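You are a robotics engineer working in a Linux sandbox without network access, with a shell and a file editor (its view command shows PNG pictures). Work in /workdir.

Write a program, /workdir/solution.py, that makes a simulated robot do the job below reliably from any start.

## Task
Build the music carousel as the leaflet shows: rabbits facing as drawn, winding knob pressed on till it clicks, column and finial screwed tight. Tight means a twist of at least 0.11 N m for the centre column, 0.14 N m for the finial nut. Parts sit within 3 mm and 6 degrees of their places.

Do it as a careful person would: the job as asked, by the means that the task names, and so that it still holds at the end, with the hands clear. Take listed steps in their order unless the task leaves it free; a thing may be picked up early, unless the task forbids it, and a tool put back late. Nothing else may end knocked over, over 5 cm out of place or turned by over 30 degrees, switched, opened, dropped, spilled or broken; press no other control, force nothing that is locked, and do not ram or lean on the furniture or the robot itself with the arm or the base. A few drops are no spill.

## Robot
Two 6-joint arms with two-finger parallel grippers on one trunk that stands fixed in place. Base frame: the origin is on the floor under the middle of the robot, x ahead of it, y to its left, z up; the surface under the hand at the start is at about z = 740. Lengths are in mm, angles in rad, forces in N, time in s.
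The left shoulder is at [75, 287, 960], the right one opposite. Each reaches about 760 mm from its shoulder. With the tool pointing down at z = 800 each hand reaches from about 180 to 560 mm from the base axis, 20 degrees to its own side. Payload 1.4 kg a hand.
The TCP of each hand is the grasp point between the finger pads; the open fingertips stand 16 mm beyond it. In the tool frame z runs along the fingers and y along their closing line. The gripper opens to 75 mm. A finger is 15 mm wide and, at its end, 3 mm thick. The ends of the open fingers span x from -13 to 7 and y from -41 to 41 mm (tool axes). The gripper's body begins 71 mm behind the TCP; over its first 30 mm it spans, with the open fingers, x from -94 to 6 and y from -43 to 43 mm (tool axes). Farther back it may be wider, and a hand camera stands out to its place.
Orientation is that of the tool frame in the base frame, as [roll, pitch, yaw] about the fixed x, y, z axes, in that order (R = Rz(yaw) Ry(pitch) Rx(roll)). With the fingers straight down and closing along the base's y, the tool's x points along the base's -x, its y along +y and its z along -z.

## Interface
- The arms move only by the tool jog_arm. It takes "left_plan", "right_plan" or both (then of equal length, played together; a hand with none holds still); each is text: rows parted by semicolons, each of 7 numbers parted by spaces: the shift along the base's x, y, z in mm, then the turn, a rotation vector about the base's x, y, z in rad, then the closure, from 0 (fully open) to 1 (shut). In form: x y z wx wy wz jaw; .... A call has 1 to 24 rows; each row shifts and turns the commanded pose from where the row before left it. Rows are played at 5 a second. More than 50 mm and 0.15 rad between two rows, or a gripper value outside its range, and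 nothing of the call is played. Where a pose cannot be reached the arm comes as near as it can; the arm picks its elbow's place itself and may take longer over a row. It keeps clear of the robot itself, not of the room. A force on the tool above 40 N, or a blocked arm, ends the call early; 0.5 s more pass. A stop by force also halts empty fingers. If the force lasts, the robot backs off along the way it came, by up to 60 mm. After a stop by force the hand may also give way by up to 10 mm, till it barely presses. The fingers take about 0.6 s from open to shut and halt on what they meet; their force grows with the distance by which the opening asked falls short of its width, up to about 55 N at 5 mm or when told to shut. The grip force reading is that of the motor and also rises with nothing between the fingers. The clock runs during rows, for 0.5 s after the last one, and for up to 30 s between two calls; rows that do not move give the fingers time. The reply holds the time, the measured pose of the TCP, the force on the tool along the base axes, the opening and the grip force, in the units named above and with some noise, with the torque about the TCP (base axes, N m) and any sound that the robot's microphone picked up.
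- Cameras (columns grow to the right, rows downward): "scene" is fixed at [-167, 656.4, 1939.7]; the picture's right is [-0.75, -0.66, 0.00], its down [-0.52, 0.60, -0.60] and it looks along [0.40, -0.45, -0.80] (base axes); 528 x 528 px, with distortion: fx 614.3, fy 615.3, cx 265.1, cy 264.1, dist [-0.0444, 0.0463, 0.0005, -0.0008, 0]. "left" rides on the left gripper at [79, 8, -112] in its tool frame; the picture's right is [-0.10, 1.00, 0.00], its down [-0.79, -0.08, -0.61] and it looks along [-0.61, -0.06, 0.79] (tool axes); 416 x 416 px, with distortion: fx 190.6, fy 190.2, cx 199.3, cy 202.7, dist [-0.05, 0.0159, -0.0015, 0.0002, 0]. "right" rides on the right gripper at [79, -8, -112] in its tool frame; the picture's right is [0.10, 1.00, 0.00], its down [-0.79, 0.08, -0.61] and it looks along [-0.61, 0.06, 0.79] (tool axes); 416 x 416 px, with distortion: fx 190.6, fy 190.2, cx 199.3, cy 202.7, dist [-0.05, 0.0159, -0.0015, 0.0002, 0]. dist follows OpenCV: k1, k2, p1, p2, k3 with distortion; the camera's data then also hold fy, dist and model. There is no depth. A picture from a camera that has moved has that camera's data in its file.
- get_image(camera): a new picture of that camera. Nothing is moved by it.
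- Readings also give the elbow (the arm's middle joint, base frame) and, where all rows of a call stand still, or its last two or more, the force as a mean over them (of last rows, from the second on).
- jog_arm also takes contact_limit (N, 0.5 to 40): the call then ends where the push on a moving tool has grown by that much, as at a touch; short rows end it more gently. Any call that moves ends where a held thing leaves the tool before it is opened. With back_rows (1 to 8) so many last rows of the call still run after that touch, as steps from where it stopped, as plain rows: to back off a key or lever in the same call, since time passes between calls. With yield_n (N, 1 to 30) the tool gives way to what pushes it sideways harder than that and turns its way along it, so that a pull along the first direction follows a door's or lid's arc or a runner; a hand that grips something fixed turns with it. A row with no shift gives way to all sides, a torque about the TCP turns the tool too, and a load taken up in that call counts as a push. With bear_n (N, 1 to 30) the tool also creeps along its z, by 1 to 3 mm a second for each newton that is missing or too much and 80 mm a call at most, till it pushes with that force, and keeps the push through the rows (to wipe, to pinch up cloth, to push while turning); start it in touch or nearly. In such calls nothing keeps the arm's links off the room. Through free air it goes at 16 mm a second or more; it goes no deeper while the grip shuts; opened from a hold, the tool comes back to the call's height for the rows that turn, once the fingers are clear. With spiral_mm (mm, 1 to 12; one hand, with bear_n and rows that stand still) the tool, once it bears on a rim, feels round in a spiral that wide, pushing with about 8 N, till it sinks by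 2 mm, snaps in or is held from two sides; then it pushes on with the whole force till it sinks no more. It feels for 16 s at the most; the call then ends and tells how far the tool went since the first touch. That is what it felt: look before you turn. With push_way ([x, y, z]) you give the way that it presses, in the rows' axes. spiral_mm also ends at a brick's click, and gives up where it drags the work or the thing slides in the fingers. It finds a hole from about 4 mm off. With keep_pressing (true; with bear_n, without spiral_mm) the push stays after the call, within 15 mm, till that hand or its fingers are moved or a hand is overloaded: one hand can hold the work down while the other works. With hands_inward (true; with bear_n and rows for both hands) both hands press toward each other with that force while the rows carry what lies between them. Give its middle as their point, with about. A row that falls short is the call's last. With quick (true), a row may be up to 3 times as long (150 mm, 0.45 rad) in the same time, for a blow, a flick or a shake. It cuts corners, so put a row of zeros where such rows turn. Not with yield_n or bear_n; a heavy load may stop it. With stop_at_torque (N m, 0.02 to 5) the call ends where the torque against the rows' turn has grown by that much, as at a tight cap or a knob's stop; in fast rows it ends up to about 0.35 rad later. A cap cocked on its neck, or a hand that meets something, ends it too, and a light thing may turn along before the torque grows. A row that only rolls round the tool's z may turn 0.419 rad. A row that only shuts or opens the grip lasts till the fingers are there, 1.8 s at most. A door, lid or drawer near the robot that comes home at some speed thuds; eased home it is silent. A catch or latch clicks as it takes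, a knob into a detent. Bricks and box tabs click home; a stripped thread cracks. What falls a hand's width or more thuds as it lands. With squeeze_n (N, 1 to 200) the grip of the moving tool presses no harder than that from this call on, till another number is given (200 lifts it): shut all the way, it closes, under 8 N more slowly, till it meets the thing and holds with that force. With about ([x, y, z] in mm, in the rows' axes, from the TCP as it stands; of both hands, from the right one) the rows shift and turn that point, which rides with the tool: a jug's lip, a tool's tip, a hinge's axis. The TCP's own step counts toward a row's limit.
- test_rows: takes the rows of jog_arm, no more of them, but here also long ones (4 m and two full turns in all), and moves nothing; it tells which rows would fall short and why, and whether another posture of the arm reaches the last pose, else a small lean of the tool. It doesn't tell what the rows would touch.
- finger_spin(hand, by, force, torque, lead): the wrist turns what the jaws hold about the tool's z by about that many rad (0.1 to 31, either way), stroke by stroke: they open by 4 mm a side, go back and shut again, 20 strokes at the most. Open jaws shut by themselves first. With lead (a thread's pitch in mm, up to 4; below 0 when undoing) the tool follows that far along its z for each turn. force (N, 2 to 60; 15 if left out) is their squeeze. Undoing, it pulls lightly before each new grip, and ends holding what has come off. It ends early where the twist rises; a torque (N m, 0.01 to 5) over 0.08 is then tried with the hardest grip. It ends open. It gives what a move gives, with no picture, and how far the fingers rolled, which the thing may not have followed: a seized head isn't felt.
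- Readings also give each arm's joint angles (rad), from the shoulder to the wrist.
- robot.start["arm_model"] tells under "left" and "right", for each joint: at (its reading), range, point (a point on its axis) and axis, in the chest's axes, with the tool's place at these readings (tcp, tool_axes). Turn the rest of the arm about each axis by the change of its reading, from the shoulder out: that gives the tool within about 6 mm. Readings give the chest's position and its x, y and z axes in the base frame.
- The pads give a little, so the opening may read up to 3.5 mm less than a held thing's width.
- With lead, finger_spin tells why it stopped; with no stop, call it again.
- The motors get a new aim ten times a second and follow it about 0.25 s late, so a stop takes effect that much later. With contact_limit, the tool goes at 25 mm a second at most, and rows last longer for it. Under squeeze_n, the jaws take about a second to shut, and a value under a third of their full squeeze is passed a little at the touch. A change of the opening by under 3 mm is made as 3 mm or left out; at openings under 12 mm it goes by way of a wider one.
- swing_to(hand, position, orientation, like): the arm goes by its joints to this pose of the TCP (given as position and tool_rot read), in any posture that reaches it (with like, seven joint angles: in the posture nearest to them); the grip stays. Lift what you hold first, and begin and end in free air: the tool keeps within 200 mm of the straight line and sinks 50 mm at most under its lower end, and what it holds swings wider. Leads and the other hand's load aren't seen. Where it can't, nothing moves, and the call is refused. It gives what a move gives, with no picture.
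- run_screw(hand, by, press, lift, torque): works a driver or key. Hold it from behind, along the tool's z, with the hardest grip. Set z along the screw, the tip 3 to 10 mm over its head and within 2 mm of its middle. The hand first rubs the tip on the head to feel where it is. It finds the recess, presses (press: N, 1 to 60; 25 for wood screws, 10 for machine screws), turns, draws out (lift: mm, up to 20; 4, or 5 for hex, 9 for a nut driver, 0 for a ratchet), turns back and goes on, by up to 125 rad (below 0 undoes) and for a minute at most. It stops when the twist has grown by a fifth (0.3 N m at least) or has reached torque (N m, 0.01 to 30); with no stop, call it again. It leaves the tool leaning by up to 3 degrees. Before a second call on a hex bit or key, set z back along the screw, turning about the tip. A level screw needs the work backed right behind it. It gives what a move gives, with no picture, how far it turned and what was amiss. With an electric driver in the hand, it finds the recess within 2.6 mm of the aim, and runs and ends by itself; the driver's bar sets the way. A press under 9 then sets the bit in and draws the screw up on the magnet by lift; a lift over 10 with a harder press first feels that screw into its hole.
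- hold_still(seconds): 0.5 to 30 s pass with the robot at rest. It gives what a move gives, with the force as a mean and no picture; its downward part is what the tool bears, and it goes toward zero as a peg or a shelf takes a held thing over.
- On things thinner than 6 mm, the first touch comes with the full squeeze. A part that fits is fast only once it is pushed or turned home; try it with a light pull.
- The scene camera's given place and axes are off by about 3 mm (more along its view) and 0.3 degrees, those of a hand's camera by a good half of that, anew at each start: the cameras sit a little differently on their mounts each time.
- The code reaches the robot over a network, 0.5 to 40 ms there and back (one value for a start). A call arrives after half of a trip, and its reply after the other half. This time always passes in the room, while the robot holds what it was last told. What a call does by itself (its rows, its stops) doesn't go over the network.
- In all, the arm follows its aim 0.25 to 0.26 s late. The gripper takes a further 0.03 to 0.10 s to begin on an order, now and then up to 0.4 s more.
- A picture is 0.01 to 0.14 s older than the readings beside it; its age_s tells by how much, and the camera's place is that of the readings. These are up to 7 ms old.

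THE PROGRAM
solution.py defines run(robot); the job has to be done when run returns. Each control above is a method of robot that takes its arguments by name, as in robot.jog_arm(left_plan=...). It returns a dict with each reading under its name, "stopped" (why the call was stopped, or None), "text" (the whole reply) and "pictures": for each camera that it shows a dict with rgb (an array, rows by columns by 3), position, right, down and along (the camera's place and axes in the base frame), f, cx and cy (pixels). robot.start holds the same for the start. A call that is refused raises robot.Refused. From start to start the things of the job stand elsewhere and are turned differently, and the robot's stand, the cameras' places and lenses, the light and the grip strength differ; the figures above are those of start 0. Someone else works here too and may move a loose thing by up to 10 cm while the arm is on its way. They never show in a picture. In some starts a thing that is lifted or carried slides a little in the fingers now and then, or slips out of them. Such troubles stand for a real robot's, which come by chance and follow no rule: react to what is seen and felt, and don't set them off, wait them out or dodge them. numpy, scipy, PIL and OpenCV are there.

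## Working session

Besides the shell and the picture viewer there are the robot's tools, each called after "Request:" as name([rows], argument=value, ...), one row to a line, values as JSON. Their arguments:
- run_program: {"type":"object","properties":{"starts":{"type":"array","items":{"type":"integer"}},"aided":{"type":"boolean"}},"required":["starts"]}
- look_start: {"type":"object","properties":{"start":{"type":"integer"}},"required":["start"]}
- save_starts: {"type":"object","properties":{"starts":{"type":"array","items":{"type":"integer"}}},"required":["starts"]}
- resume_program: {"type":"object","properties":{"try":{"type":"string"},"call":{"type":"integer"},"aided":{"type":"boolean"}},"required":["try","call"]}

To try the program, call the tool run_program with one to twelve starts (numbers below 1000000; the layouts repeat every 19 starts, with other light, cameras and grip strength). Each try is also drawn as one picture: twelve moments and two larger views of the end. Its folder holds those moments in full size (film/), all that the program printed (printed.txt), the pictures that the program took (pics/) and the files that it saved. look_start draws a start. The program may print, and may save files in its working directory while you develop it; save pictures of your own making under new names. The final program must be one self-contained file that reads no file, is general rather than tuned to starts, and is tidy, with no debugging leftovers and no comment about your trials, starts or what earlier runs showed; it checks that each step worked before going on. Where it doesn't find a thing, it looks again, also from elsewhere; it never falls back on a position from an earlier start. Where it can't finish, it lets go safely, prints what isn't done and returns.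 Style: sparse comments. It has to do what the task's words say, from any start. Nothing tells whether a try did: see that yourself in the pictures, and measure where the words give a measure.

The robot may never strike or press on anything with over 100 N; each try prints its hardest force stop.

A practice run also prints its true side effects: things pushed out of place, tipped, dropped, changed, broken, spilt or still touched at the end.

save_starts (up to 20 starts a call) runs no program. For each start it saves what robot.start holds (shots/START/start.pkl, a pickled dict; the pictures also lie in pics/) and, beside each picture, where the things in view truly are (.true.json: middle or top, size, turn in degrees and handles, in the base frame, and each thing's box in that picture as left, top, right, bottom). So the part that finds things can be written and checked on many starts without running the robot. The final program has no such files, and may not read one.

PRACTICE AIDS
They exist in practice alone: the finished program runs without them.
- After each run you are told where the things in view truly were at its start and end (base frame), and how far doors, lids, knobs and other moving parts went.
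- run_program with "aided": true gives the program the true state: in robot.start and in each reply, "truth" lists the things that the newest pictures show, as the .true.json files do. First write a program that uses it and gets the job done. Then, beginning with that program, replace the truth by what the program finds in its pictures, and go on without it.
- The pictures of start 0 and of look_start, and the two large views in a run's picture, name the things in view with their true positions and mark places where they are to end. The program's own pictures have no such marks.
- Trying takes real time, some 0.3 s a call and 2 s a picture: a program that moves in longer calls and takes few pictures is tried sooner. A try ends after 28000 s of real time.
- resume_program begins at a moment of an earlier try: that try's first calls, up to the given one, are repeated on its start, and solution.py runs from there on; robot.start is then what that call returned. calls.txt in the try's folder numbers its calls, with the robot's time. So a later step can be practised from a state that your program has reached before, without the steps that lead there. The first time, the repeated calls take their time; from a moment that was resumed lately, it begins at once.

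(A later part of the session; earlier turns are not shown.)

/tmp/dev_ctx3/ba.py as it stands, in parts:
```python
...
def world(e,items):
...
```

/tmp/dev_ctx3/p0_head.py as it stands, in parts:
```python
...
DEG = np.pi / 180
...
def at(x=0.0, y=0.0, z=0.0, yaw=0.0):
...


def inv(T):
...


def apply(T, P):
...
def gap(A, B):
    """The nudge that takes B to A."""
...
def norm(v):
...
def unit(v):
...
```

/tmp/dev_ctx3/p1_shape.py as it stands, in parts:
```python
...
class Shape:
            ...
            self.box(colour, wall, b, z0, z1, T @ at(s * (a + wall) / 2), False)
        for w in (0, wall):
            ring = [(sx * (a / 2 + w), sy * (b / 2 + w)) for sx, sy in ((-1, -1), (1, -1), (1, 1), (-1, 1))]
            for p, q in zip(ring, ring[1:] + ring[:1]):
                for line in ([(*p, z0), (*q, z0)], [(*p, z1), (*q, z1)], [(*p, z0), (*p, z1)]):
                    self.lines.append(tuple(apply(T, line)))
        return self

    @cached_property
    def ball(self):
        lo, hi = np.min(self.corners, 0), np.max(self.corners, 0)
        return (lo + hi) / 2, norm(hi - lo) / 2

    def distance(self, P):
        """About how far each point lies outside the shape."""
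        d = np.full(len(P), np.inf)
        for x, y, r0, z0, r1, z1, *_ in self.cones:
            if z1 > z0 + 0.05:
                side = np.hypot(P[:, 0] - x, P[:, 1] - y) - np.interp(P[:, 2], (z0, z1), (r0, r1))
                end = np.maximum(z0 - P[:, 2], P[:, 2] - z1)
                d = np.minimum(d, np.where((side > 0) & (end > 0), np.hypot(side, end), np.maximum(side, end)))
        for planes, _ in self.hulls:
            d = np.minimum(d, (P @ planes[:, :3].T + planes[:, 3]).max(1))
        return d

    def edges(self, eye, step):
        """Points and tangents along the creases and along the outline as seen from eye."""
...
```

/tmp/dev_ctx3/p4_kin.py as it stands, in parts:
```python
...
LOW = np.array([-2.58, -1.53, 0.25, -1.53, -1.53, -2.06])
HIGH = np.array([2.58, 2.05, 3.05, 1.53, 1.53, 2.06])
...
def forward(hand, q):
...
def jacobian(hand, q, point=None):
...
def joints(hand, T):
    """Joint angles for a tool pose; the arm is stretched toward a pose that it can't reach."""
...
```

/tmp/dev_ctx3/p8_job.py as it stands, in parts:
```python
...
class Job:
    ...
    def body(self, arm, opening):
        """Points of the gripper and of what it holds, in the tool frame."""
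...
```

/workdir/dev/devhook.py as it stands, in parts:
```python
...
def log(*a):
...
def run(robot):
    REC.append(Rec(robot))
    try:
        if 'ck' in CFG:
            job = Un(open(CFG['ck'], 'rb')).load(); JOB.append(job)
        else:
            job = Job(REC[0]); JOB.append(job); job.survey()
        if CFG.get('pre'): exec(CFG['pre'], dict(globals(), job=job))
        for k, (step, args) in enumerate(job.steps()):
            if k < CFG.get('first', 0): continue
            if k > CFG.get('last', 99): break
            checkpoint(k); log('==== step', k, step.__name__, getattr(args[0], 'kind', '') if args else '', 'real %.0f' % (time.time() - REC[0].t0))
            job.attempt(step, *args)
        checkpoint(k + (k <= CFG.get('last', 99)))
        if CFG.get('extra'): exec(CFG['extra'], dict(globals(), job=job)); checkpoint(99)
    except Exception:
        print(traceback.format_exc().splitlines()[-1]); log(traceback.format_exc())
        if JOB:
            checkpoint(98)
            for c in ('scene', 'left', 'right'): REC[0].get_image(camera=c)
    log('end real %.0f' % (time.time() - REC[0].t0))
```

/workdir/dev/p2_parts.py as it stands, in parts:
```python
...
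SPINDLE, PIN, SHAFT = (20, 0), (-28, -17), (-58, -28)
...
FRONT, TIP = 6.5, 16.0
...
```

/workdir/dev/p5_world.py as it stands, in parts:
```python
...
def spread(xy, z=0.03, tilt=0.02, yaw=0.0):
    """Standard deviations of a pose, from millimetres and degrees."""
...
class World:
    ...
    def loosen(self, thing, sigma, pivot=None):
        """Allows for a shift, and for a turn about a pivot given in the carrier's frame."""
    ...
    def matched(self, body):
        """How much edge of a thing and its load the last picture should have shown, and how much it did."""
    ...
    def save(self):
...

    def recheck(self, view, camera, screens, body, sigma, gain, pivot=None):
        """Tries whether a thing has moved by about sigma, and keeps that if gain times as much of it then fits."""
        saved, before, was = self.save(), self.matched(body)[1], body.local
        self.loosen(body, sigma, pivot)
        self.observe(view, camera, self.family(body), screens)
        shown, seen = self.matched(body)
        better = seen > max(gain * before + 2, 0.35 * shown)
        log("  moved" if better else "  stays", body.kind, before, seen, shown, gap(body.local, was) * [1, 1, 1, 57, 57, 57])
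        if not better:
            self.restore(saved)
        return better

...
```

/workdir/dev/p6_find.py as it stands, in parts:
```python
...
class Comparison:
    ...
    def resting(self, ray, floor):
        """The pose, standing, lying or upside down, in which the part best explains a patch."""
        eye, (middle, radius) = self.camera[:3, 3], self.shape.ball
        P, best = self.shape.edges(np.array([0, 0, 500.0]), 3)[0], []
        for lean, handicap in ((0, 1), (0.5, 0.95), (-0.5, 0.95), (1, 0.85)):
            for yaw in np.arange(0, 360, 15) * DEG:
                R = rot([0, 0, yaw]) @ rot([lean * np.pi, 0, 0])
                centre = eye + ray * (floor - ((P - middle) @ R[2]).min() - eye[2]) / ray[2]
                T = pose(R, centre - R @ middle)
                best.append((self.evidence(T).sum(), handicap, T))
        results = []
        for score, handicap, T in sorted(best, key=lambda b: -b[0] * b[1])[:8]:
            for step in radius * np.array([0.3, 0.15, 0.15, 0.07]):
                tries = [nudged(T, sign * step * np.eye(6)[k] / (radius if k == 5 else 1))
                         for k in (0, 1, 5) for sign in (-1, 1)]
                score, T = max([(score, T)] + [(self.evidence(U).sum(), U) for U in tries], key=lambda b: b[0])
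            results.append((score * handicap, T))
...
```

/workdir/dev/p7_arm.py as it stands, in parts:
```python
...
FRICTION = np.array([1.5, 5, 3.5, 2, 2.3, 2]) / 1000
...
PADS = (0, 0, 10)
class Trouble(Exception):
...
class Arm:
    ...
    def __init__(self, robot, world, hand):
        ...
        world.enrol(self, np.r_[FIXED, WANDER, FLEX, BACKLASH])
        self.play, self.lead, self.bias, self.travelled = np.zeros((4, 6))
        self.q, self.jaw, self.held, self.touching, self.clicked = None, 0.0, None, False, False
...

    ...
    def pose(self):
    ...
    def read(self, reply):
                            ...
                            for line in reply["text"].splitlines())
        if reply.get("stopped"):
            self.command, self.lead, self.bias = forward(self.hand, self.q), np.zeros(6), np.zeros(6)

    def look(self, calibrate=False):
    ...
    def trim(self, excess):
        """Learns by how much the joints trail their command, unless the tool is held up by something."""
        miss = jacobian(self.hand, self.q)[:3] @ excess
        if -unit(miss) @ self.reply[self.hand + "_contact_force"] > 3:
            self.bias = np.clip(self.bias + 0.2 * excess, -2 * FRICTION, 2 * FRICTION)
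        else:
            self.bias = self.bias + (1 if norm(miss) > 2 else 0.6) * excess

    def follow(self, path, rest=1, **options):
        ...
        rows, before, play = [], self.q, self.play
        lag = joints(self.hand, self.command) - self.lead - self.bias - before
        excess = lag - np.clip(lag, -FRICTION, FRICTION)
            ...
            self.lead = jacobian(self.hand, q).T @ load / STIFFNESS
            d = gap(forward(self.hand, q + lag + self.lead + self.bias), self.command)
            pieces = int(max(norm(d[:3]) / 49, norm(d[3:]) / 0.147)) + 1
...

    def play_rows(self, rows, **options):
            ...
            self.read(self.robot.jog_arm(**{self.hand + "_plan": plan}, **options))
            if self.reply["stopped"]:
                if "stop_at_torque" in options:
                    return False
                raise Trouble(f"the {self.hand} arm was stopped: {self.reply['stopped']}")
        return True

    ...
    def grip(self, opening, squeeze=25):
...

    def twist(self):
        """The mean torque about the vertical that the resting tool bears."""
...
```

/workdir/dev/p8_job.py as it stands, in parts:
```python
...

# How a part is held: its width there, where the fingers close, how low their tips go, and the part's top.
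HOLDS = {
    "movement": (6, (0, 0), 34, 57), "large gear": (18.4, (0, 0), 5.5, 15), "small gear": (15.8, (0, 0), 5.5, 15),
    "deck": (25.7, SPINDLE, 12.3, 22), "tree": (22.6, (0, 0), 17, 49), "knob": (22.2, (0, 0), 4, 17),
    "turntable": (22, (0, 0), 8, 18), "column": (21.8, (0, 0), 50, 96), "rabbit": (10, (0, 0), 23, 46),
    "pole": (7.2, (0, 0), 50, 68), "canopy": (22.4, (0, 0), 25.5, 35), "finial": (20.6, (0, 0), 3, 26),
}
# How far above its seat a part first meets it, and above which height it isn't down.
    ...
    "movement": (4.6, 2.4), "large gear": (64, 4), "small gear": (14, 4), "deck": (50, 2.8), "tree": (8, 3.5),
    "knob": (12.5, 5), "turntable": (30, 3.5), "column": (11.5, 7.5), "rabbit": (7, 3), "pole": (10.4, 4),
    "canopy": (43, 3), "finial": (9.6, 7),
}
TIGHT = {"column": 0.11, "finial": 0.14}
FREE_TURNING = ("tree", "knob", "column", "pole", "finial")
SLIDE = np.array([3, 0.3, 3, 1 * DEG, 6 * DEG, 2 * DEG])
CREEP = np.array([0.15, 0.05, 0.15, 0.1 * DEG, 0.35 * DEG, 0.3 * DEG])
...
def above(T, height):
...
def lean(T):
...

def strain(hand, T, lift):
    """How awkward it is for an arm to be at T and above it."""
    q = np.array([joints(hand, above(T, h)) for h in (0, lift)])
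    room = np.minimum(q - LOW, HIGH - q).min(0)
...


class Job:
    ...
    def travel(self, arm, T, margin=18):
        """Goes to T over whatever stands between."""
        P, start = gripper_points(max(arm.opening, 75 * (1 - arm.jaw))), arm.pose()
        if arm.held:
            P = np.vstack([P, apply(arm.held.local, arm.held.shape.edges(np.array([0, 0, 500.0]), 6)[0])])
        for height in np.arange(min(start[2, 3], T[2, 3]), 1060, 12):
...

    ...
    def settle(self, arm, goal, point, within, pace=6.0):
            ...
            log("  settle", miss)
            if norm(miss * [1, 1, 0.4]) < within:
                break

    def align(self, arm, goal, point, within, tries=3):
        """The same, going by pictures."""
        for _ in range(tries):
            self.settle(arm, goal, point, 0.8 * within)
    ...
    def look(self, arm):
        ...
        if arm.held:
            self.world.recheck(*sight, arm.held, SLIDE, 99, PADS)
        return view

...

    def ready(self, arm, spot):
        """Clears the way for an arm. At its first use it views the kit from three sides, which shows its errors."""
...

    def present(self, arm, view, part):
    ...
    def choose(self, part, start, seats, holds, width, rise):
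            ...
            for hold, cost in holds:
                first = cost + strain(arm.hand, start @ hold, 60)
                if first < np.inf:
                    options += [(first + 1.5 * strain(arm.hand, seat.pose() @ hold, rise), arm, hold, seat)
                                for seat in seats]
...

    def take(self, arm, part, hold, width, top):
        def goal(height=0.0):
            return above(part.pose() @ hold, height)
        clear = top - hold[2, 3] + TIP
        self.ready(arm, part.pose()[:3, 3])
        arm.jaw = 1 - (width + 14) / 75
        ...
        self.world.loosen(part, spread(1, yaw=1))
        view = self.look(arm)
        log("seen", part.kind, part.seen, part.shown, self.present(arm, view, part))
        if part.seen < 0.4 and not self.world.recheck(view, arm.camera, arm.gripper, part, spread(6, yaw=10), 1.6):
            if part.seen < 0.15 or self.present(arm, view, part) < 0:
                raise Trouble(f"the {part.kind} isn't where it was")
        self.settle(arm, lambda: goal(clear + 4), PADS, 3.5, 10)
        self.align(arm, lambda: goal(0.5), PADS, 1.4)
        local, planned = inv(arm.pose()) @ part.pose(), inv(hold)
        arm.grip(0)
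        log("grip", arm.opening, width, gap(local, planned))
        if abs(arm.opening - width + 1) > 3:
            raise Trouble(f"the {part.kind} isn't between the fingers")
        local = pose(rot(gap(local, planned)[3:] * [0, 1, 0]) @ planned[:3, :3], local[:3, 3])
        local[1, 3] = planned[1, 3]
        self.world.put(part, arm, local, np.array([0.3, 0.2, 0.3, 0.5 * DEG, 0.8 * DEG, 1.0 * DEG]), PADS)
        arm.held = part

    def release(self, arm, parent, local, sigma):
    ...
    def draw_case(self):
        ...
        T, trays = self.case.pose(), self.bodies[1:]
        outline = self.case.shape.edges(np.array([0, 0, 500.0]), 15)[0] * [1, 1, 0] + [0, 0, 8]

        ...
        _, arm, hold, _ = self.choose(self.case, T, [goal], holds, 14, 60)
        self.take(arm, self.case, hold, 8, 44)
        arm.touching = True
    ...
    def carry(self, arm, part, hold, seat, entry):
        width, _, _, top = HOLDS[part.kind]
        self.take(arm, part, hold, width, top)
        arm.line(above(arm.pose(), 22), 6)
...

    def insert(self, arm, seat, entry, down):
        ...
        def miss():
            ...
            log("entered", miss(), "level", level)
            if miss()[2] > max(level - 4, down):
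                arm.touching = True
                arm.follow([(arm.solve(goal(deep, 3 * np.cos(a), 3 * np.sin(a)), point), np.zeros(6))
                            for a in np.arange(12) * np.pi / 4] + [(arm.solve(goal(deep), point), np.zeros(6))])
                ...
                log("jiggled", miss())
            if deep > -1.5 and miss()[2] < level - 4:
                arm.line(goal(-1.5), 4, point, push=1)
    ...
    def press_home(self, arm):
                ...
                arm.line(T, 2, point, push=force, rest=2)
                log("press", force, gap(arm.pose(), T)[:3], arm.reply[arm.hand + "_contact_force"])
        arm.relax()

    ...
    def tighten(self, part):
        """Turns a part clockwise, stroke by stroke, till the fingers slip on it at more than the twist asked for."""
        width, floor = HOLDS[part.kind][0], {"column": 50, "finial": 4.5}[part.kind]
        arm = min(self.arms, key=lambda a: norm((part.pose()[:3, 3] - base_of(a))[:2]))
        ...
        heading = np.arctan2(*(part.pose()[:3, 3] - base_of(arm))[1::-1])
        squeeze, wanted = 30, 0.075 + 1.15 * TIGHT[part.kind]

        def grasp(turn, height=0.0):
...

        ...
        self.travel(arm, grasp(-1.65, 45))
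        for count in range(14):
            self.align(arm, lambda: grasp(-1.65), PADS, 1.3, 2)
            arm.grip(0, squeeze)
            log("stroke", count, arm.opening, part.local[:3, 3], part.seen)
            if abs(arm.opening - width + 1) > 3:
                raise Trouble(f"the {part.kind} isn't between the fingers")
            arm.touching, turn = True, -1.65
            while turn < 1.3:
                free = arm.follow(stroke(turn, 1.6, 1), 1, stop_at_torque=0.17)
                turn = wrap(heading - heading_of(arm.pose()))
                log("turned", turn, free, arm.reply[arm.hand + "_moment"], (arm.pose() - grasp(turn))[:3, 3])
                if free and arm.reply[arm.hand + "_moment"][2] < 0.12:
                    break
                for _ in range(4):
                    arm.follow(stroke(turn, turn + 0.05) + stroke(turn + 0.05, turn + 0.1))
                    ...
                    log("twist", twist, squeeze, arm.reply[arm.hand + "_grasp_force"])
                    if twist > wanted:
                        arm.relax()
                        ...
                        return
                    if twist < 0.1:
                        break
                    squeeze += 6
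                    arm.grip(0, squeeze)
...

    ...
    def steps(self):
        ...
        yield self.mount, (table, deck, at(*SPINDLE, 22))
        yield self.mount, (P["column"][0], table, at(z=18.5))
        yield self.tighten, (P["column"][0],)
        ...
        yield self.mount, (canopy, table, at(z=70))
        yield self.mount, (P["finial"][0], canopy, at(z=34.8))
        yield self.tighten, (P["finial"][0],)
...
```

```bash
cd /workdir; python dev/sb.py 024 | cut -c1-150; for s in 1 3 8; do dev/L 024_start$s | awk '/step 20 /{f=1} f' | grep "choose\|grip\|entered\|jiggled\|down\|placed\|stroke\|twist\|tight" | cut -c1-150 | sed 's/np.float64//; s/array//g' | head -$([ $s = 1 ] && echo 34 || echo 9); done
```

```text
== 024_start1
113 deck dz -2 -3 -3 -3 | dtilt -0 -0 1 -0 | seen 0.8 0.9 0.9 0.9
133 tree dz 4 3 -1 -1 -1 | dtilt 0 -0 0 -1 -0 | seen 0.1 0.0 0.6 0.6 0.4
427 rabbit dz 4 3 3 4 4 4 | dtilt -1 -0 1 1 1 1 | seen 0.5 0.5 0.5 0.5 0.5 0.4
563 pole dz 1 0 1 0 -0 0 0 1 1 1 1 2 | dtilt 1 -0 1 -0 -0 1 2 3 1 3 5 6 | seen 0.9 0.3 0.2 0.4 0.4 0.4 0.3 0.2
== 024_start12
89 deck dz -3 -4 -3 -3 | dtilt 0 -0 -0 -0 | seen 0.6 0.8 0.7 0.9
349 rabbit dz 4 3 3 3 | dtilt 0 1 0 1 | seen 0.6 0.3 0.4 0.4
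== 024_start2
91 deck dz -3 -3 -4 -3 -3 | dtilt 0 0 -0 -0 -0 | seen 0.9 0.8 0.9 0.9 0.9
370 rabbit dz 0 -0 -1 -1 -1 -0 -1 -1 -1 -1 -1 -1 | dtilt -0 -1 1 -0 -0 -0 0 0 -0 -0 0 -0 | seen 0.8 0.8 0.7 0.8 0.8 0.8 0.8 0.8
== 024_start3
109 deck dz -3 -4 -3 -3 -3 | dtilt 0 0 -0 -0 -0 | seen 0.9 0.9 0.9 0.9 0.9
478 pole dz 2 2 2 3 2 | dtilt 0 1 1 1 2 | seen 0.8 0.6 0.5 0.5 0.8
== 024_start4
36 movement dz 2 2 2 2 2 | dtilt -4 3 4 4 3 | seen 0.5 0.7 0.7 0.8 0.9
110 deck dz -2 -3 -3 -3 -3 -3 | dtilt -1 -0 -0 1 1 -0 | seen 0.9 0.9 0.9 0.9 0.9 0.8
139 tree dz 2 1 1 1 1 | dtilt 1 -1 0 0 -0 | seen 0.0 0.6 0.6 0.7 0.5
162 tree dz 4 4 3 3 4 -0 0 0 | dtilt -1 -0 -0 1 0 -0 -0 1 | seen 0.2 0.0 0.1 0.1 0.1 0.9 0.8 0.8
== 024_start5
44 movement dz 2 2 2 2 3 2 | dtilt -3 3 3 2 4 2 | seen 0.6 0.7 0.7 0.7 0.7 0.9
122 deck dz -2 -3 -3 -2 -2 | dtilt 0 0 -0 -0 -0 | seen 0.9 0.9 0.9 0.9 0.9
421 rabbit dz 3 -3 -2 -2 -2 | dtilt -0 -0 -0 -0 -0 | seen 0.7 0.6 0.5 0.6 0.6
523 pole dz 3 3 2 3 3 2 | dtilt -3 3 3 3 2 2 | seen 0.7 0.6 0.3 0.3 0.3 0.4
== 024_start7
112 deck dz -4 -3 -4 -3 -3 | dtilt -0 1 -0 -0 -0 | seen 0.8 0.9 0.9 0.9 0.9
404 rabbit dz 3 2 2 3 3 | dtilt 0 1 0 -0 -0 | seen 0.5 0.5 0.4 0.4 0.3
549 pole dz -0 -1 -1 -2 -2 -2 | dtilt -1 1 -0 9 11 11 | seen 0.9 0.0 0.0 0.2 0.2 0.2
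== 024_start8
81 deck dz -2 -2 -3 -3 -3 -2 | dtilt -0 -0 -0 -0 -0 -0 | seen 0.6 0.8 0.7 0.7 0.7 0.8
341 rabbit dz 2 2 3 3 | dtilt 0 0 0 0 | seen 0.5 0.3 0.4 0.4
446 pole dz 2 3 2 2 2 | dtilt -1 -0 3 3 2 | seen 0.9 0.9 0.7 0.8 0.7
[647 1007s] choose finial 5.57 ('right', 'tilt', (7.016709298534876e-15), [([-0.23,  1.05,  1.11,  0.98,  0.  ,  0.04]), ([ 0.65, 
[655 1023s] grip 21.1 20.6 [ 0.82 -0.09 -1.26  0.01  0.   -0.  ]
[664 1039s] entered [-0.94  1.69  7.41] level 9.6
[665 1042s] jiggled [-0.9   2.09  7.32]
[666 1042s] down [-0.01  1.27  8.11] 0.63
[677 1057s] entered [-0.43  0.72  7.86] level 9.6
[678 1060s] jiggled [-0.28  0.45  7.65]
[679 1060s] down [ 0.28 -0.23  7.56] 0.62
[689 1073s] entered [ 0.66 -0.67  6.66] level 9.56
[690 1073s] down [ 0.75 -0.21  6.55] 0.55
[694 1078s] placed finial [-0.27  0.02  6.19 -0.45 -0.77 -0.  ] 0.75 42.45 0.48
[694 1078s] ==== step 21 tighten finial real 2000
[700 1094s] stroke 0 20.8 [ 0.21  0.94 35.11] 0.15
[713 1116s] stroke 1 20.9 [ 0.07  0.87 35.57] 0.15
[723 1135s] stroke 2 21.1 [ 0.03  0.87 35.71] 0.14
[738 1160s] stroke 3 21.1 [-0.12  0.37 41.75] 0.71
[750 1181s] stroke 4 20.8 [-0.11  0.15 41.8 ] 0.72
[763 1203s] stroke 5 20.8 [-0.11  0.03 41.17] 0.71
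[772 1221s] stroke 6 20.7 [-0.15 -0.01 40.54] 0.69
[782 1240s] stroke 7 20.9 [-0.19 -0.07 40.08] 0.7
[792 1259s] stroke 8 20.9 [-0.21 -0.2  39.36] 0.67
[806 1282s] stroke 9 20.9 [-0.25 -0.3  38.67] 0.74
[816 1300s] stroke 10 20.7 [-0.27 -0.32 37.84] 0.69
[830 1323s] stroke 11 20.7 [-0.29 -0.27 37.24] 0.68
[835 1332s] twist 0.13 30 26.7
[840 1337s] twist 0.15 36 32.8
[845 1342s] twist 0.14 42 34.2
[850 1348s] twist 0.14 48 44.1
[856 1354s] twist 0.18 54 53.1
[861 1359s] twist 0.21 60 53.5
[866 1364s] twist 0.22 66 53.8
[871 1369s] twist 0.15 72 54.7
[880 1383s] stroke 12 20.8 [-0.22 -0.27 36.9 ] 0.73
[885 1388s] twist 0.13 78 54.9
[577 921s] choose finial 5.15 ('right', 'tilt', (7.016709298534876e-15), [([-0.38,  1.09,  1.03,  1.02,  0.  ,  0.18]), ([ 0.81,  
[587 940s] grip 20.9 20.6 [ 0.58 -0.23  1.94  0.01  0.   -0.  ]
[596 957s] entered [0.68 0.28 8.25] level 9.6
[597 961s] jiggled [ 1.53 -0.75  7.47]
[598 961s] down [ 1.1  -0.07  7.7 ] 0.59
[608 974s] entered [-0.29  0.34  7.91] level 9.6
[609 977s] jiggled [ 0.32 -0.21  7.76]
[610 977s] down [0.41 0.3  7.59] 0.46
[623 992s] entered [-0.44  1.11  6.54] level 9.59
[564 855s] choose finial 14.18 ('right', 'tilt', (35.00000000000002), [([-0.9 ,  1.2 ,  0.9 ,  0.44, -0.08, -0.11]), ([-0.13,  0.1
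[564 855s] choose finial 5.28 ('right', 'tilt', (7.016709298534876e-15), [([0.61, 0.78, 1.64, 0.73, 0.  , 0.07]), ([-0.21,  0.58, 
[564 855s] choose finial 15.59 ('right', 'tilt', (35.00000000000002), [([-0.93,  1.24,  0.81,  0.53, -0.24, -0.36]), ([0.79, 0.57,
[564 855s] choose finial 5.27 ('right', 'tilt', (7.016709298534874e-15), [([ 0.62,  0.78,  1.64,  0.73,  0.  , -0.01]), ([-0.02,  
[564 855s] choose finial 14.96 ('right', 'tilt', (35.00000000000002), [([-0.93,  1.24,  0.81,  0.53, -0.24, -0.36]), ([0.76, 0.49,
[564 855s] choose finial 5.28 ('right', 'tilt', (7.016709298534876e-15), [([ 0.63,  0.78,  1.64,  0.73,  0.  , -0.09]), ([-0.21,  
[564 855s] choose finial 14.49 ('right', 'tilt', (35.00000000000002), [([-0.93,  1.24,  0.81,  0.53, -0.24, -0.36]), ([ 0.7 ,  0.4
[564 855s] choose finial 5.28 ('right', 'tilt', (7.016709298534876e-15), [([0.61, 0.78, 1.64, 0.73, 0.  , 0.07]), ([-0.21,  0.58, 
[564 855s] choose finial 14.28 ('right', 'tilt', (35.00000000000002), [([-0.93,  1.24,  0.81,  0.53, -0.24, -0.36]), ([ 0.63,  0.4
```

```bash
cd /workdir; for s in 1 3; do dev/L 024_start$s | awk '/step 21 /{f=1} f' | grep "stroke 1[0-9]\|twist\|tight\|turned.*False" | cut -c1-75 | awk '{printf "%s; ", $0} END{print ""}' | sed 's/\[[0-9]* [0-9]*s\] //g'; done; for s in 1 3 5 7 8 12; do dev/L 024_start$s | awk '/step 10 /{f=1} /step 11 /{f=0} f' | grep "twist" | awk '{printf "%s/%s ", $4,$6} END{print ""}'; done; python dev/tr.py 024_start1 finial 800-906 | awk '{print $1,$6,$8}' | awk '{k=$2" "$3; if(k!=l) printf "%s; ", $0; l=k}'; echo; python dev/fc.py 024_start4 158-162 | cut -c1-110;  python dev/fc.py 024_start1 423-427 | cut -c1-110; python dev/tr.py 024_start4 tree 157-162 | cut -c1-110
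```

```text
==== step 21 tighten finial real 2000; stroke 10 20.7 [-0.27 -0.32 37.84] 0.69; stroke 11 20.7 [-0.29 -0.27 37.24] 0.68; turned 0.45 False [-0.05, 0.0, -0.11] [-3.36  1.42 -1.94]; twist 0.13 30 26.7; twist 0.15 36 32.8; twist 0.14 42 34.2; twist 0.14 48 44.1; turned 1.06 False [-0.14, 0.05, -0.06] [-0.87  1.69 -2.34]; twist 0.18 54 53.1; twist 0.21 60 53.5; twist 0.22 66 53.8; twist 0.15 72 54.7; stroke 12 20.8 [-0.22 -0.27 36.9 ] 0.73; turned -1.62 False [0.13, -0.17, -0.13] [ 0.72  1.21 -0.94]; twist 0.13 78 54.9; twist 0.16 84 55.0; twist 0.2 90 54.5; twist 0.26 96 55.1; tight [-0.27 -0.37 36.58] 0.7; 
==== step 21 tighten finial real 1755; stroke 10 20.6 [-0.07 -0.18 36.89] 0.7; stroke 11 20.9 [ 0.03 -0.14 36.1 ] 0.7; turned 0.47 False [-0.07, -0.01, -0.11] [-2.43  0.48 -0.97]; twist 0.16 30 27.6; twist 0.15 36 33.9; twist 0.16 42 35.6; twist 0.17 48 46.9; turned 1.11 False [-0.12, 0.04, -0.09] [-2.23  0.38 -1.45]; twist 0.19 54 55.8; twist 0.22 60 55.9; twist 0.25 66 56.0; tight [-0.42 -0.46 35.1 ] 0.78; 
0.19/25.8 0.16/33.5 0.12/32.3 0.19/42.6 0.22/55.3 
0.12/27.7 0.24/35.1 
0.2/26.1 0.14/35.3 0.09/35.2 0.15/39.6 0.27/40.1 
0.19/27.4 0.23/33.6 
0.15/30.7 0.16/30.6 0.17/40.6 0.37/51.9 
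0.13/30.7 0.18/30.6 0.19/40.4 0.26/51.7 

158 jog_ l 2 sum [-0.9 -0.5 -4.2] [-2. 10. -3.] pos [574.3 190.8 779.1] cmd-pos [-1.3  0.4 -3. ] F [0.1 0.7 0.
160 jog_ l 2 sum [0. 0. 0.] [0. 0. 0.] pos [572.3 190.9 777.1] cmd-pos [ 0.7  0.3 -1. ] F [-0.9  0.5 -0.4] M [
161 jog_ l 5 sum [ 0.8 -0.1 24.7] [-1. -4. -1.] pos [571.1 191.4 794.3] cmd-pos [ 2.7 -0.3  6.5] F [-5.9  1.4 
423 jog_ r 6 sum [ -0.9   2.2 -27.8] [13.  1.  0.] pos [ 466.9 -265.   785.3] cmd-pos [-1.6  2.1 -3.2] F [-0.5
425 jog_ r 2 sum [0. 0. 0.] [0. 0. 0.] pos [ 466.1 -264.   783.1] cmd-pos [-0.8  1.1 -1. ] F [1.  0.3 0.2] M [
426 jog_ r 5 sum [ 1.6  0.4 25.7] [-1. -6.  0.] pos [ 464.6 -264.1  802.9] cmd-pos [2.3 1.6 4.9] F [ 0.2  0.7 
159 little tree [361  67 813] yaw -115.0 tilt 0 | est-true [ 3.28 -5.01  0.07] yaw -115.1 tilt 0.4 seen 0.00
159 little tree [578 189 769] yaw -97.0 tilt 0 | est-true [ 3.44 -4.31  0.55] yaw -97.2 tilt 0.0 seen 0.74
162 little tree [361  67 813] yaw -115.0 tilt 0 | est-true [ 3.27 -5.01  0.07] yaw -115.1 tilt 0.4 seen 0.00
162 little tree [577 189 789] yaw -97.0 tilt 0 | est-true [ 5.64 -4.66 -0.91] yaw -97.3 tilt 1.0 seen 0.92
```

```bash
cd /workdir; python dev/tr.py 024_start3 turntable 240-790 | awk '{print $1,$(NF>0?8:8)}' | awk '{if($2!=l) printf "%s:%s ", $1,$2; l=$2}'; echo; grep "====" runs/024_start3/log.txt | awk '{printf "%s%s ", $1,$5}'; echo; python dev/tr.py 024_start1 canopy 640-900 | awk '{if($8!=l) printf "%s:%s ", $1,$8; l=$8}'
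```

```text
241:-72.0 360:-70.0 364:-69.0 387:-72.0 416:-73.0 443:-75.0 466:-78.0 519:-77.0 598:-78.0 
[30 [251 [472 [723 [1004 [1265 [1476 [1767 [2078 [2419 [26210 [33711 [36412 [39113 [42014 [44715 [47016 [49317 [52318 [54919 [57720 [62821 [78822 
```

```bash
cd /workdir; y() { python dev/tr.py 024_start$1 $2 $3 | sed 's/^\([0-9]*\).* yaw \([-0-9.]*\) tilt.* yaw \([-0-9.]*\) tilt.*/\1 \2 \3/' | awk '{if($2!=l) printf "%s:%s(%s) ", $1,$2,$3; l=$2}'; echo; }; y 3 case 1-790; y 3 turntable 200-790; y 1 canopy 610-900; y 1 case 600-900; dev/L 024_start3 | awk '/step 8 /{f=1} /step 9 /{f=0} f' | grep -v stays | cut -c1-120 | tail -12
```

```text
3:-94.0(-93.4) 25:-86.0(-86.9) 
207:-90.0(-90.4) 228:-86.0(-88.5) 237:-72.0(-74.0) 360:-70.0(-73.7) 364:-69.0(-73.6) 387:-72.0(-73.1) 416:-73.0(-75.0) 443:-75.0(-75.9) 466:-78.0(-77.6) 519:-77.0(-80.8) 598:-78.0(-80.2) 

600:-78.0(-78.3) 
[217 332s] seen turntable 0.79 634.28 0.95
[220 335s] align [-1.9  -0.71 -0.02]
[223 338s] align [0.18 0.98 1.87]
[224 340s] grip 21.1 22 [-0.78  0.99 -1.23 -0.01 -0.   -0.  ]
[226 341s] held 0.68 677.2 [-1.14  0.18 -0.89 -0.25  0.05 -0.31] 21.1
[228 347s] held 0.63 660.35 [-1.33  0.22 -0.66 -0.24 -0.04 -0.37] 21.1
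[231 350s] align [-0.53  0.92  1.27]
[234 353s] align [0.19 0.23 0.75]
[235 357s] entered [-0.44  0.16 19.93] level 30
[237 360s] down [0.37 0.18 0.06] 0.26
[241 365s]   moved turntable 169.31 406.77 622.25 [ 0.07 -0.01  0.63 -0.11 -0.12 14.7 ]
[241 365s] placed turntable [ 0.06 -0.02  0.59  0.45 -0.04 14.43] 0.65 622.25 0.92
```

```bash
cd /workdir; cp -r dev /tmp/dev_ctx5a; python - <<'E'
def edit(p, *pairs):
    s=open(p).read()
    for a,b in pairs:
        assert s.count(a)==1,(p,s.count(a),a[:60])
        s=s.replace(a,b)
    open(p,'w').write(s)
edit('dev/p7_arm.py',
('''        miss = jacobian(self.hand, self.q)[:3] @ excess
        if -unit(miss) @ self.reply[self.hand + "_contact_force"] > 3:
            self.bias = np.clip(self.bias + 0.2 * excess, -2 * FRICTION, 2 * FRICTION)
        else:
            self.bias = self.bias + (1 if norm(miss) > 2 else 0.6) * excess
''','''        miss = jacobian(self.hand, self.q)[:3] @ excess
        share = 0.1 if -unit(miss) @ self.force() > 3 else 1 if norm(miss) > 2 else 0.6
        self.command = forward(self.hand, joints(self.hand, self.command) - share * excess)
'''),
("self.lead - self.bias - before","self.lead - before"),
("forward(self.hand, q + lag + self.lead + self.bias)","forward(self.hand, np.clip(q + lag + self.lead, LOW, HIGH))"),
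("self.play, self.lead, self.bias, self.travelled = np.zeros((4, 6))","self.play, self.lead, self.travelled = np.zeros((3, 6))"),
('''        if reply.get("stopped"):
            self.command, self.lead, self.bias = forward(self.hand, self.q), np.zeros(6), np.zeros(6)
''',''),
('''            if self.reply["stopped"]:
                if "stop_at_torque" in options:
                    return False
                raise Trouble(f"the {self.hand} arm was stopped: {self.reply['stopped']}")
''','''            cause = self.reply["stopped"] or "out of reach" in self.reply["text"] and "out of reach"
            if cause:
                self.command, self.lead = forward(self.hand, self.q), np.zeros(6)
                if "torque" in cause:
                    return False
                raise Trouble(f"the {self.hand} arm was stopped: {cause}")
'''),
('''    def twist(self):''','''    def force(self):
        return np.array(self.reply[self.hand + "_contact_force"])

    def twist(self):'''))
edit('dev/p5_world.py',
('''saved, before, was = self.save(), self.matched(body)[1], body.local''','''saved, (expected, before), was = self.save(), self.matched(body), body.local'''),
('''seen > max(gain * before + 2, 0.35 * shown)''','''seen > max(gain * before + 2, least * max(shown, 0.8 * expected))'''),
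("sigma, gain, pivot=None):","sigma, gain, least=0.35, pivot=None):"))
edit('dev/p8_job.py',
('''# How a part is held: its width there, where the fingers close, how low their tips go, and the part's top.
HOLDS = {
    "movement": (6, (0, 0), 34, 57), "large gear": (18.4, (0, 0), 5.5, 15), "small gear": (15.8, (0, 0), 5.5, 15),
    "deck": (25.7, SPINDLE, 12.3, 22), "tree": (22.6, (0, 0), 17, 49), "knob": (22.2, (0, 0), 4, 17),
    "turntable": (22, (0, 0), 8, 18), "column": (21.8, (0, 0), 50, 96), "rabbit": (10, (0, 0), 23, 46),
    "pole": (7.2, (0, 0), 50, 68), "canopy": (22.4, (0, 0), 25.5, 35), "finial": (20.6, (0, 0), 3, 26),
}''','''# How a part is held: its width there, where the fingers close, how low their tips go, and how hard they press.
HOLDS = {
    "movement": (6, (0, 0), 34, 40), "large gear": (18.4, (0, 0), 5.5, 25), "small gear": (15.8, (0, 0), 5.5, 25),
    "deck": (25.7, SPINDLE, 12.3, 30), "tree": (22.6, (0, 0), 17, 25), "knob": (22.2, (0, 0), 4, 25),
    "turntable": (22, (0, 0), 8, 30), "column": (21.8, (0, 0), 50, 30), "rabbit": (10, (0, 0), 23, 35),
    "pole": (7.2, (0, 0), 50, 50), "canopy": (22.4, (0, 0), 25.5, 30), "finial": (20.6, (0, 0), 2.5, 30),
}'''),
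('"column": (11.5, 7.5)','"column": (8, 4)'),('"finial": (9.6, 7)','"finial": (3, 1.8)'),
("SLIDE = np.array([3, 0.3, 3, 1 * DEG, 6 * DEG, 2 * DEG])","SLIDE = np.array([1, 0.2, 3, 0.5 * DEG, 3 * DEG, 4 * DEG])"),
('''def strain(hand, T, lift):''','''def strain(arm, T, lift):'''),
('''joints(hand, above(T, h)) for h in (0, lift)])''','''joints(arm.hand, above(T, h)) for h in (0, lift)]) - arm.basis @ arm.errors'''),
("strain(arm.hand, start @ hold, 60)","strain(arm, start @ hold, 60)"),("strain(arm.hand, seat.pose()","strain(arm, seat.pose()"),
('''            if norm(miss * [1, 1, 0.4]) < within:
                break

    def align''','''            if norm(miss * [1, 1, 0.4]) < within:
                break
        if norm(miss) > 12:
            raise Trouble(f"the {arm.hand} arm doesn't get to where it should")

    def align'''),
("self.world.recheck(*sight, arm.held, SLIDE, 99, PADS)","self.world.recheck(*sight, arm.held, SLIDE, 1.8, 0.55, PADS)"),
("        if arm.held:\n            self.world.recheck(","        if arm.held and arm.held.seen < 0.4:\n            self.world.recheck("),
('''hold, width, top):
        def goal(height=0.0):
            return above(part.pose() @ hold, height)
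        clear = top - hold[2, 3] + TIP
''','''hold, width, squeeze):
        def goal(height=0.0):
            return above(part.pose() @ hold, height)
        outline = apply(part.pose(), part.shape.outline)
        clear = outline[:, 2].max() - goal()[2, 3] + TIP
'''),
('''        local, planned = inv(arm.pose()) @ part.pose(), inv(hold)
        arm.grip(0)
        log("grip", arm.opening, width, gap(local, planned))
        if abs(arm.opening - width + 1) > 3:
            raise Trouble(f"the {part.kind} isn't between the fingers")
''','''        arm.grip(0, squeeze)
        if abs(arm.opening - width + 1) > 3:
            raise Trouble(f"the {part.kind} isn't between the fingers")
        self.world.loosen(part, spread(0.7, tilt=1 if part.kind == "pole" else 0.2, yaw=1))
        arm.look()
        local, planned = inv(arm.pose()) @ part.pose(), inv(hold)
        log("grip", arm.opening, width, gap(local, planned) * [1, 1, 1, 57, 57, 57], part.seen)
'''),
("self.case.shape.edges(np.array([0, 0, 500.0]), 15)[0] * [1, 1, 0]","self.case.shape.outline[::3] * [1, 1, 0]"),
("arm.held.shape.edges(np.array([0, 0, 500.0]), 6)[0])])","arm.held.shape.outline)])"),
("self.take(arm, self.case, hold, 8, 44)","self.take(arm, self.case, hold, 8, 25)"),
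('''        width, _, _, top = HOLDS[part.kind]
        self.take(arm, part, hold, width, top)''','''        width, _, _, squeeze = HOLDS[part.kind]
        self.take(arm, part, hold, width, squeeze)'''),
('''            if miss()[2] > max(level - 4, down):
                arm.touching = True
''','''            if miss()[2] > max(level - 4, down / 2):
                arm.touching, deep = True, max(miss()[2] - 6, -4)
'''),
('''            if deep > -1.5 and miss()[2] < level - 4:''','''            if deep > -1.5 and miss()[2] < level - 3.5:'''),
('''        view = self.look(arm)
        if part.seen < 0.5:
            self.world.recheck(view, arm.camera, arm.gripper, part, spread(2.5, 4, 6, 8), 1.4)
        off = gap(part.local, local)
        log("placed", part.kind, off * [1, 1, 1, 57, 57, 57], part.seen, part.shown, self.present(arm, view, part))
        if part.seen < 0.25 and self.present(arm, view, part) < 0:
            raise Trouble(f"the {part.kind} has left its seat")
        if off[2] > down + 0.5 or norm(off[:2]) > 3.5 or lean(part.local) > 7 * DEG:
            raise Trouble(f"the {part.kind} isn't down in its seat")
''','''        view = self.look(arm)
        if part.seen < 0.5:
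            log("aside", part.seen, part.shown, self.present(arm, view, part))
            self.travel(arm, self.beside(arm, part))
            view = self.look(arm)
        if part.seen < 0.5:
            self.world.recheck(view, arm.camera, arm.gripper, part, spread(2.5, 4, 6, 8), 1.5, 0.5)
        off = gap(part.local, local)
        log("placed", part.kind, off * [1, 1, 1, 57, 57, 57], part.seen, part.shown, self.present(arm, view, part))
        if part.seen < 0.2 or part.seen < 0.4 and self.present(arm, view, part) < 0.1:
            raise Trouble(f"the {part.kind} has left its seat")
        ray = unit(part.pose()[:3, 3] - arm.camera.pose()[:3, 3]) @ seat.parent.pose()[:3, :3]
        if off[2] > down + 0.5 or norm(np.cross(off[:3], ray)) > 3.5 or lean(part.local) > 7 * DEG:
            raise Trouble(f"the {part.kind} isn't down in its seat")
        if part.kind == "turntable" and abs(off[5]) > 4 * DEG:
            raise Trouble("the turntable is turned")
'''),
('''    def ready(self''','''    def beside(self, arm, part):
        """A pose from which a part shows from another side than now."""
        T = above(arm.pose(), 15)
        pivot = at(*part.pose()[:3, 3])
        ways = [pivot @ at(yaw=turn) @ inv(pivot) @ T for turn in (-0.9, -0.6, 0.6, 0.9)] + [T]
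        return min(ways, key=lambda U: min(strain(arm, U, 0), 50) + 20 * (U is T))

    def ready(self'''),
("at(z=18.5))","at(z=22))"),("at(z=34.8))","at(z=41.5))"),
('''        squeeze, wanted = 30, 0.075 + 1.15 * TIGHT[part.kind]
''','''        squeeze, idle = 30, None
'''),
("for count in range(14):","for count in range(20):"),
('''                if free and arm.reply[arm.hand + "_moment"][2] < 0.12:
                    break
''','''                if idle is None:
                    idle = np.clip(arm.twist(), 0.03, 0.08)
                    log("idle", idle)
                if free and arm.reply[arm.hand + "_moment"][2] < idle + 0.08:
                    break
'''),
("if twist > wanted:","if twist > idle + 0.02 + 1.15 * TIGHT[part.kind]:"),
("if twist < 0.1:","if twist < idle + 0.05:"),("squeeze += 6","squeeze += 9"),
('{"column": 50, "finial": 4.5}','{"column": 50, "finial": 3.5}'),
("gap(arm.pose(), T)[:3], arm.reply[arm.hand + \"_contact_force\"])","gap(arm.pose(), T)[:3], arm.force())"),
)
edit('dev/p1_shape.py',('''    def distance(self, P):''','''    @cached_property
    def outline(self):
        return self.edges(np.array([0, 0, 500.0]), 5)[0]

    def distance(self, P):'''))
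edit('dev/p6_find.py',("P, best = self.shape.edges(np.array([0, 0, 500.0]), 3)[0], []","P, best = self.shape.outline, []"))
E
python dev/build.py && echo ok; sed -i 's/print(traceback.format_exc().splitlines()\[-1\])/print(traceback.format_exc().splitlines()[-1][:90])/' dev/devhook.py; python dev/build.py
```

```text
ok
```

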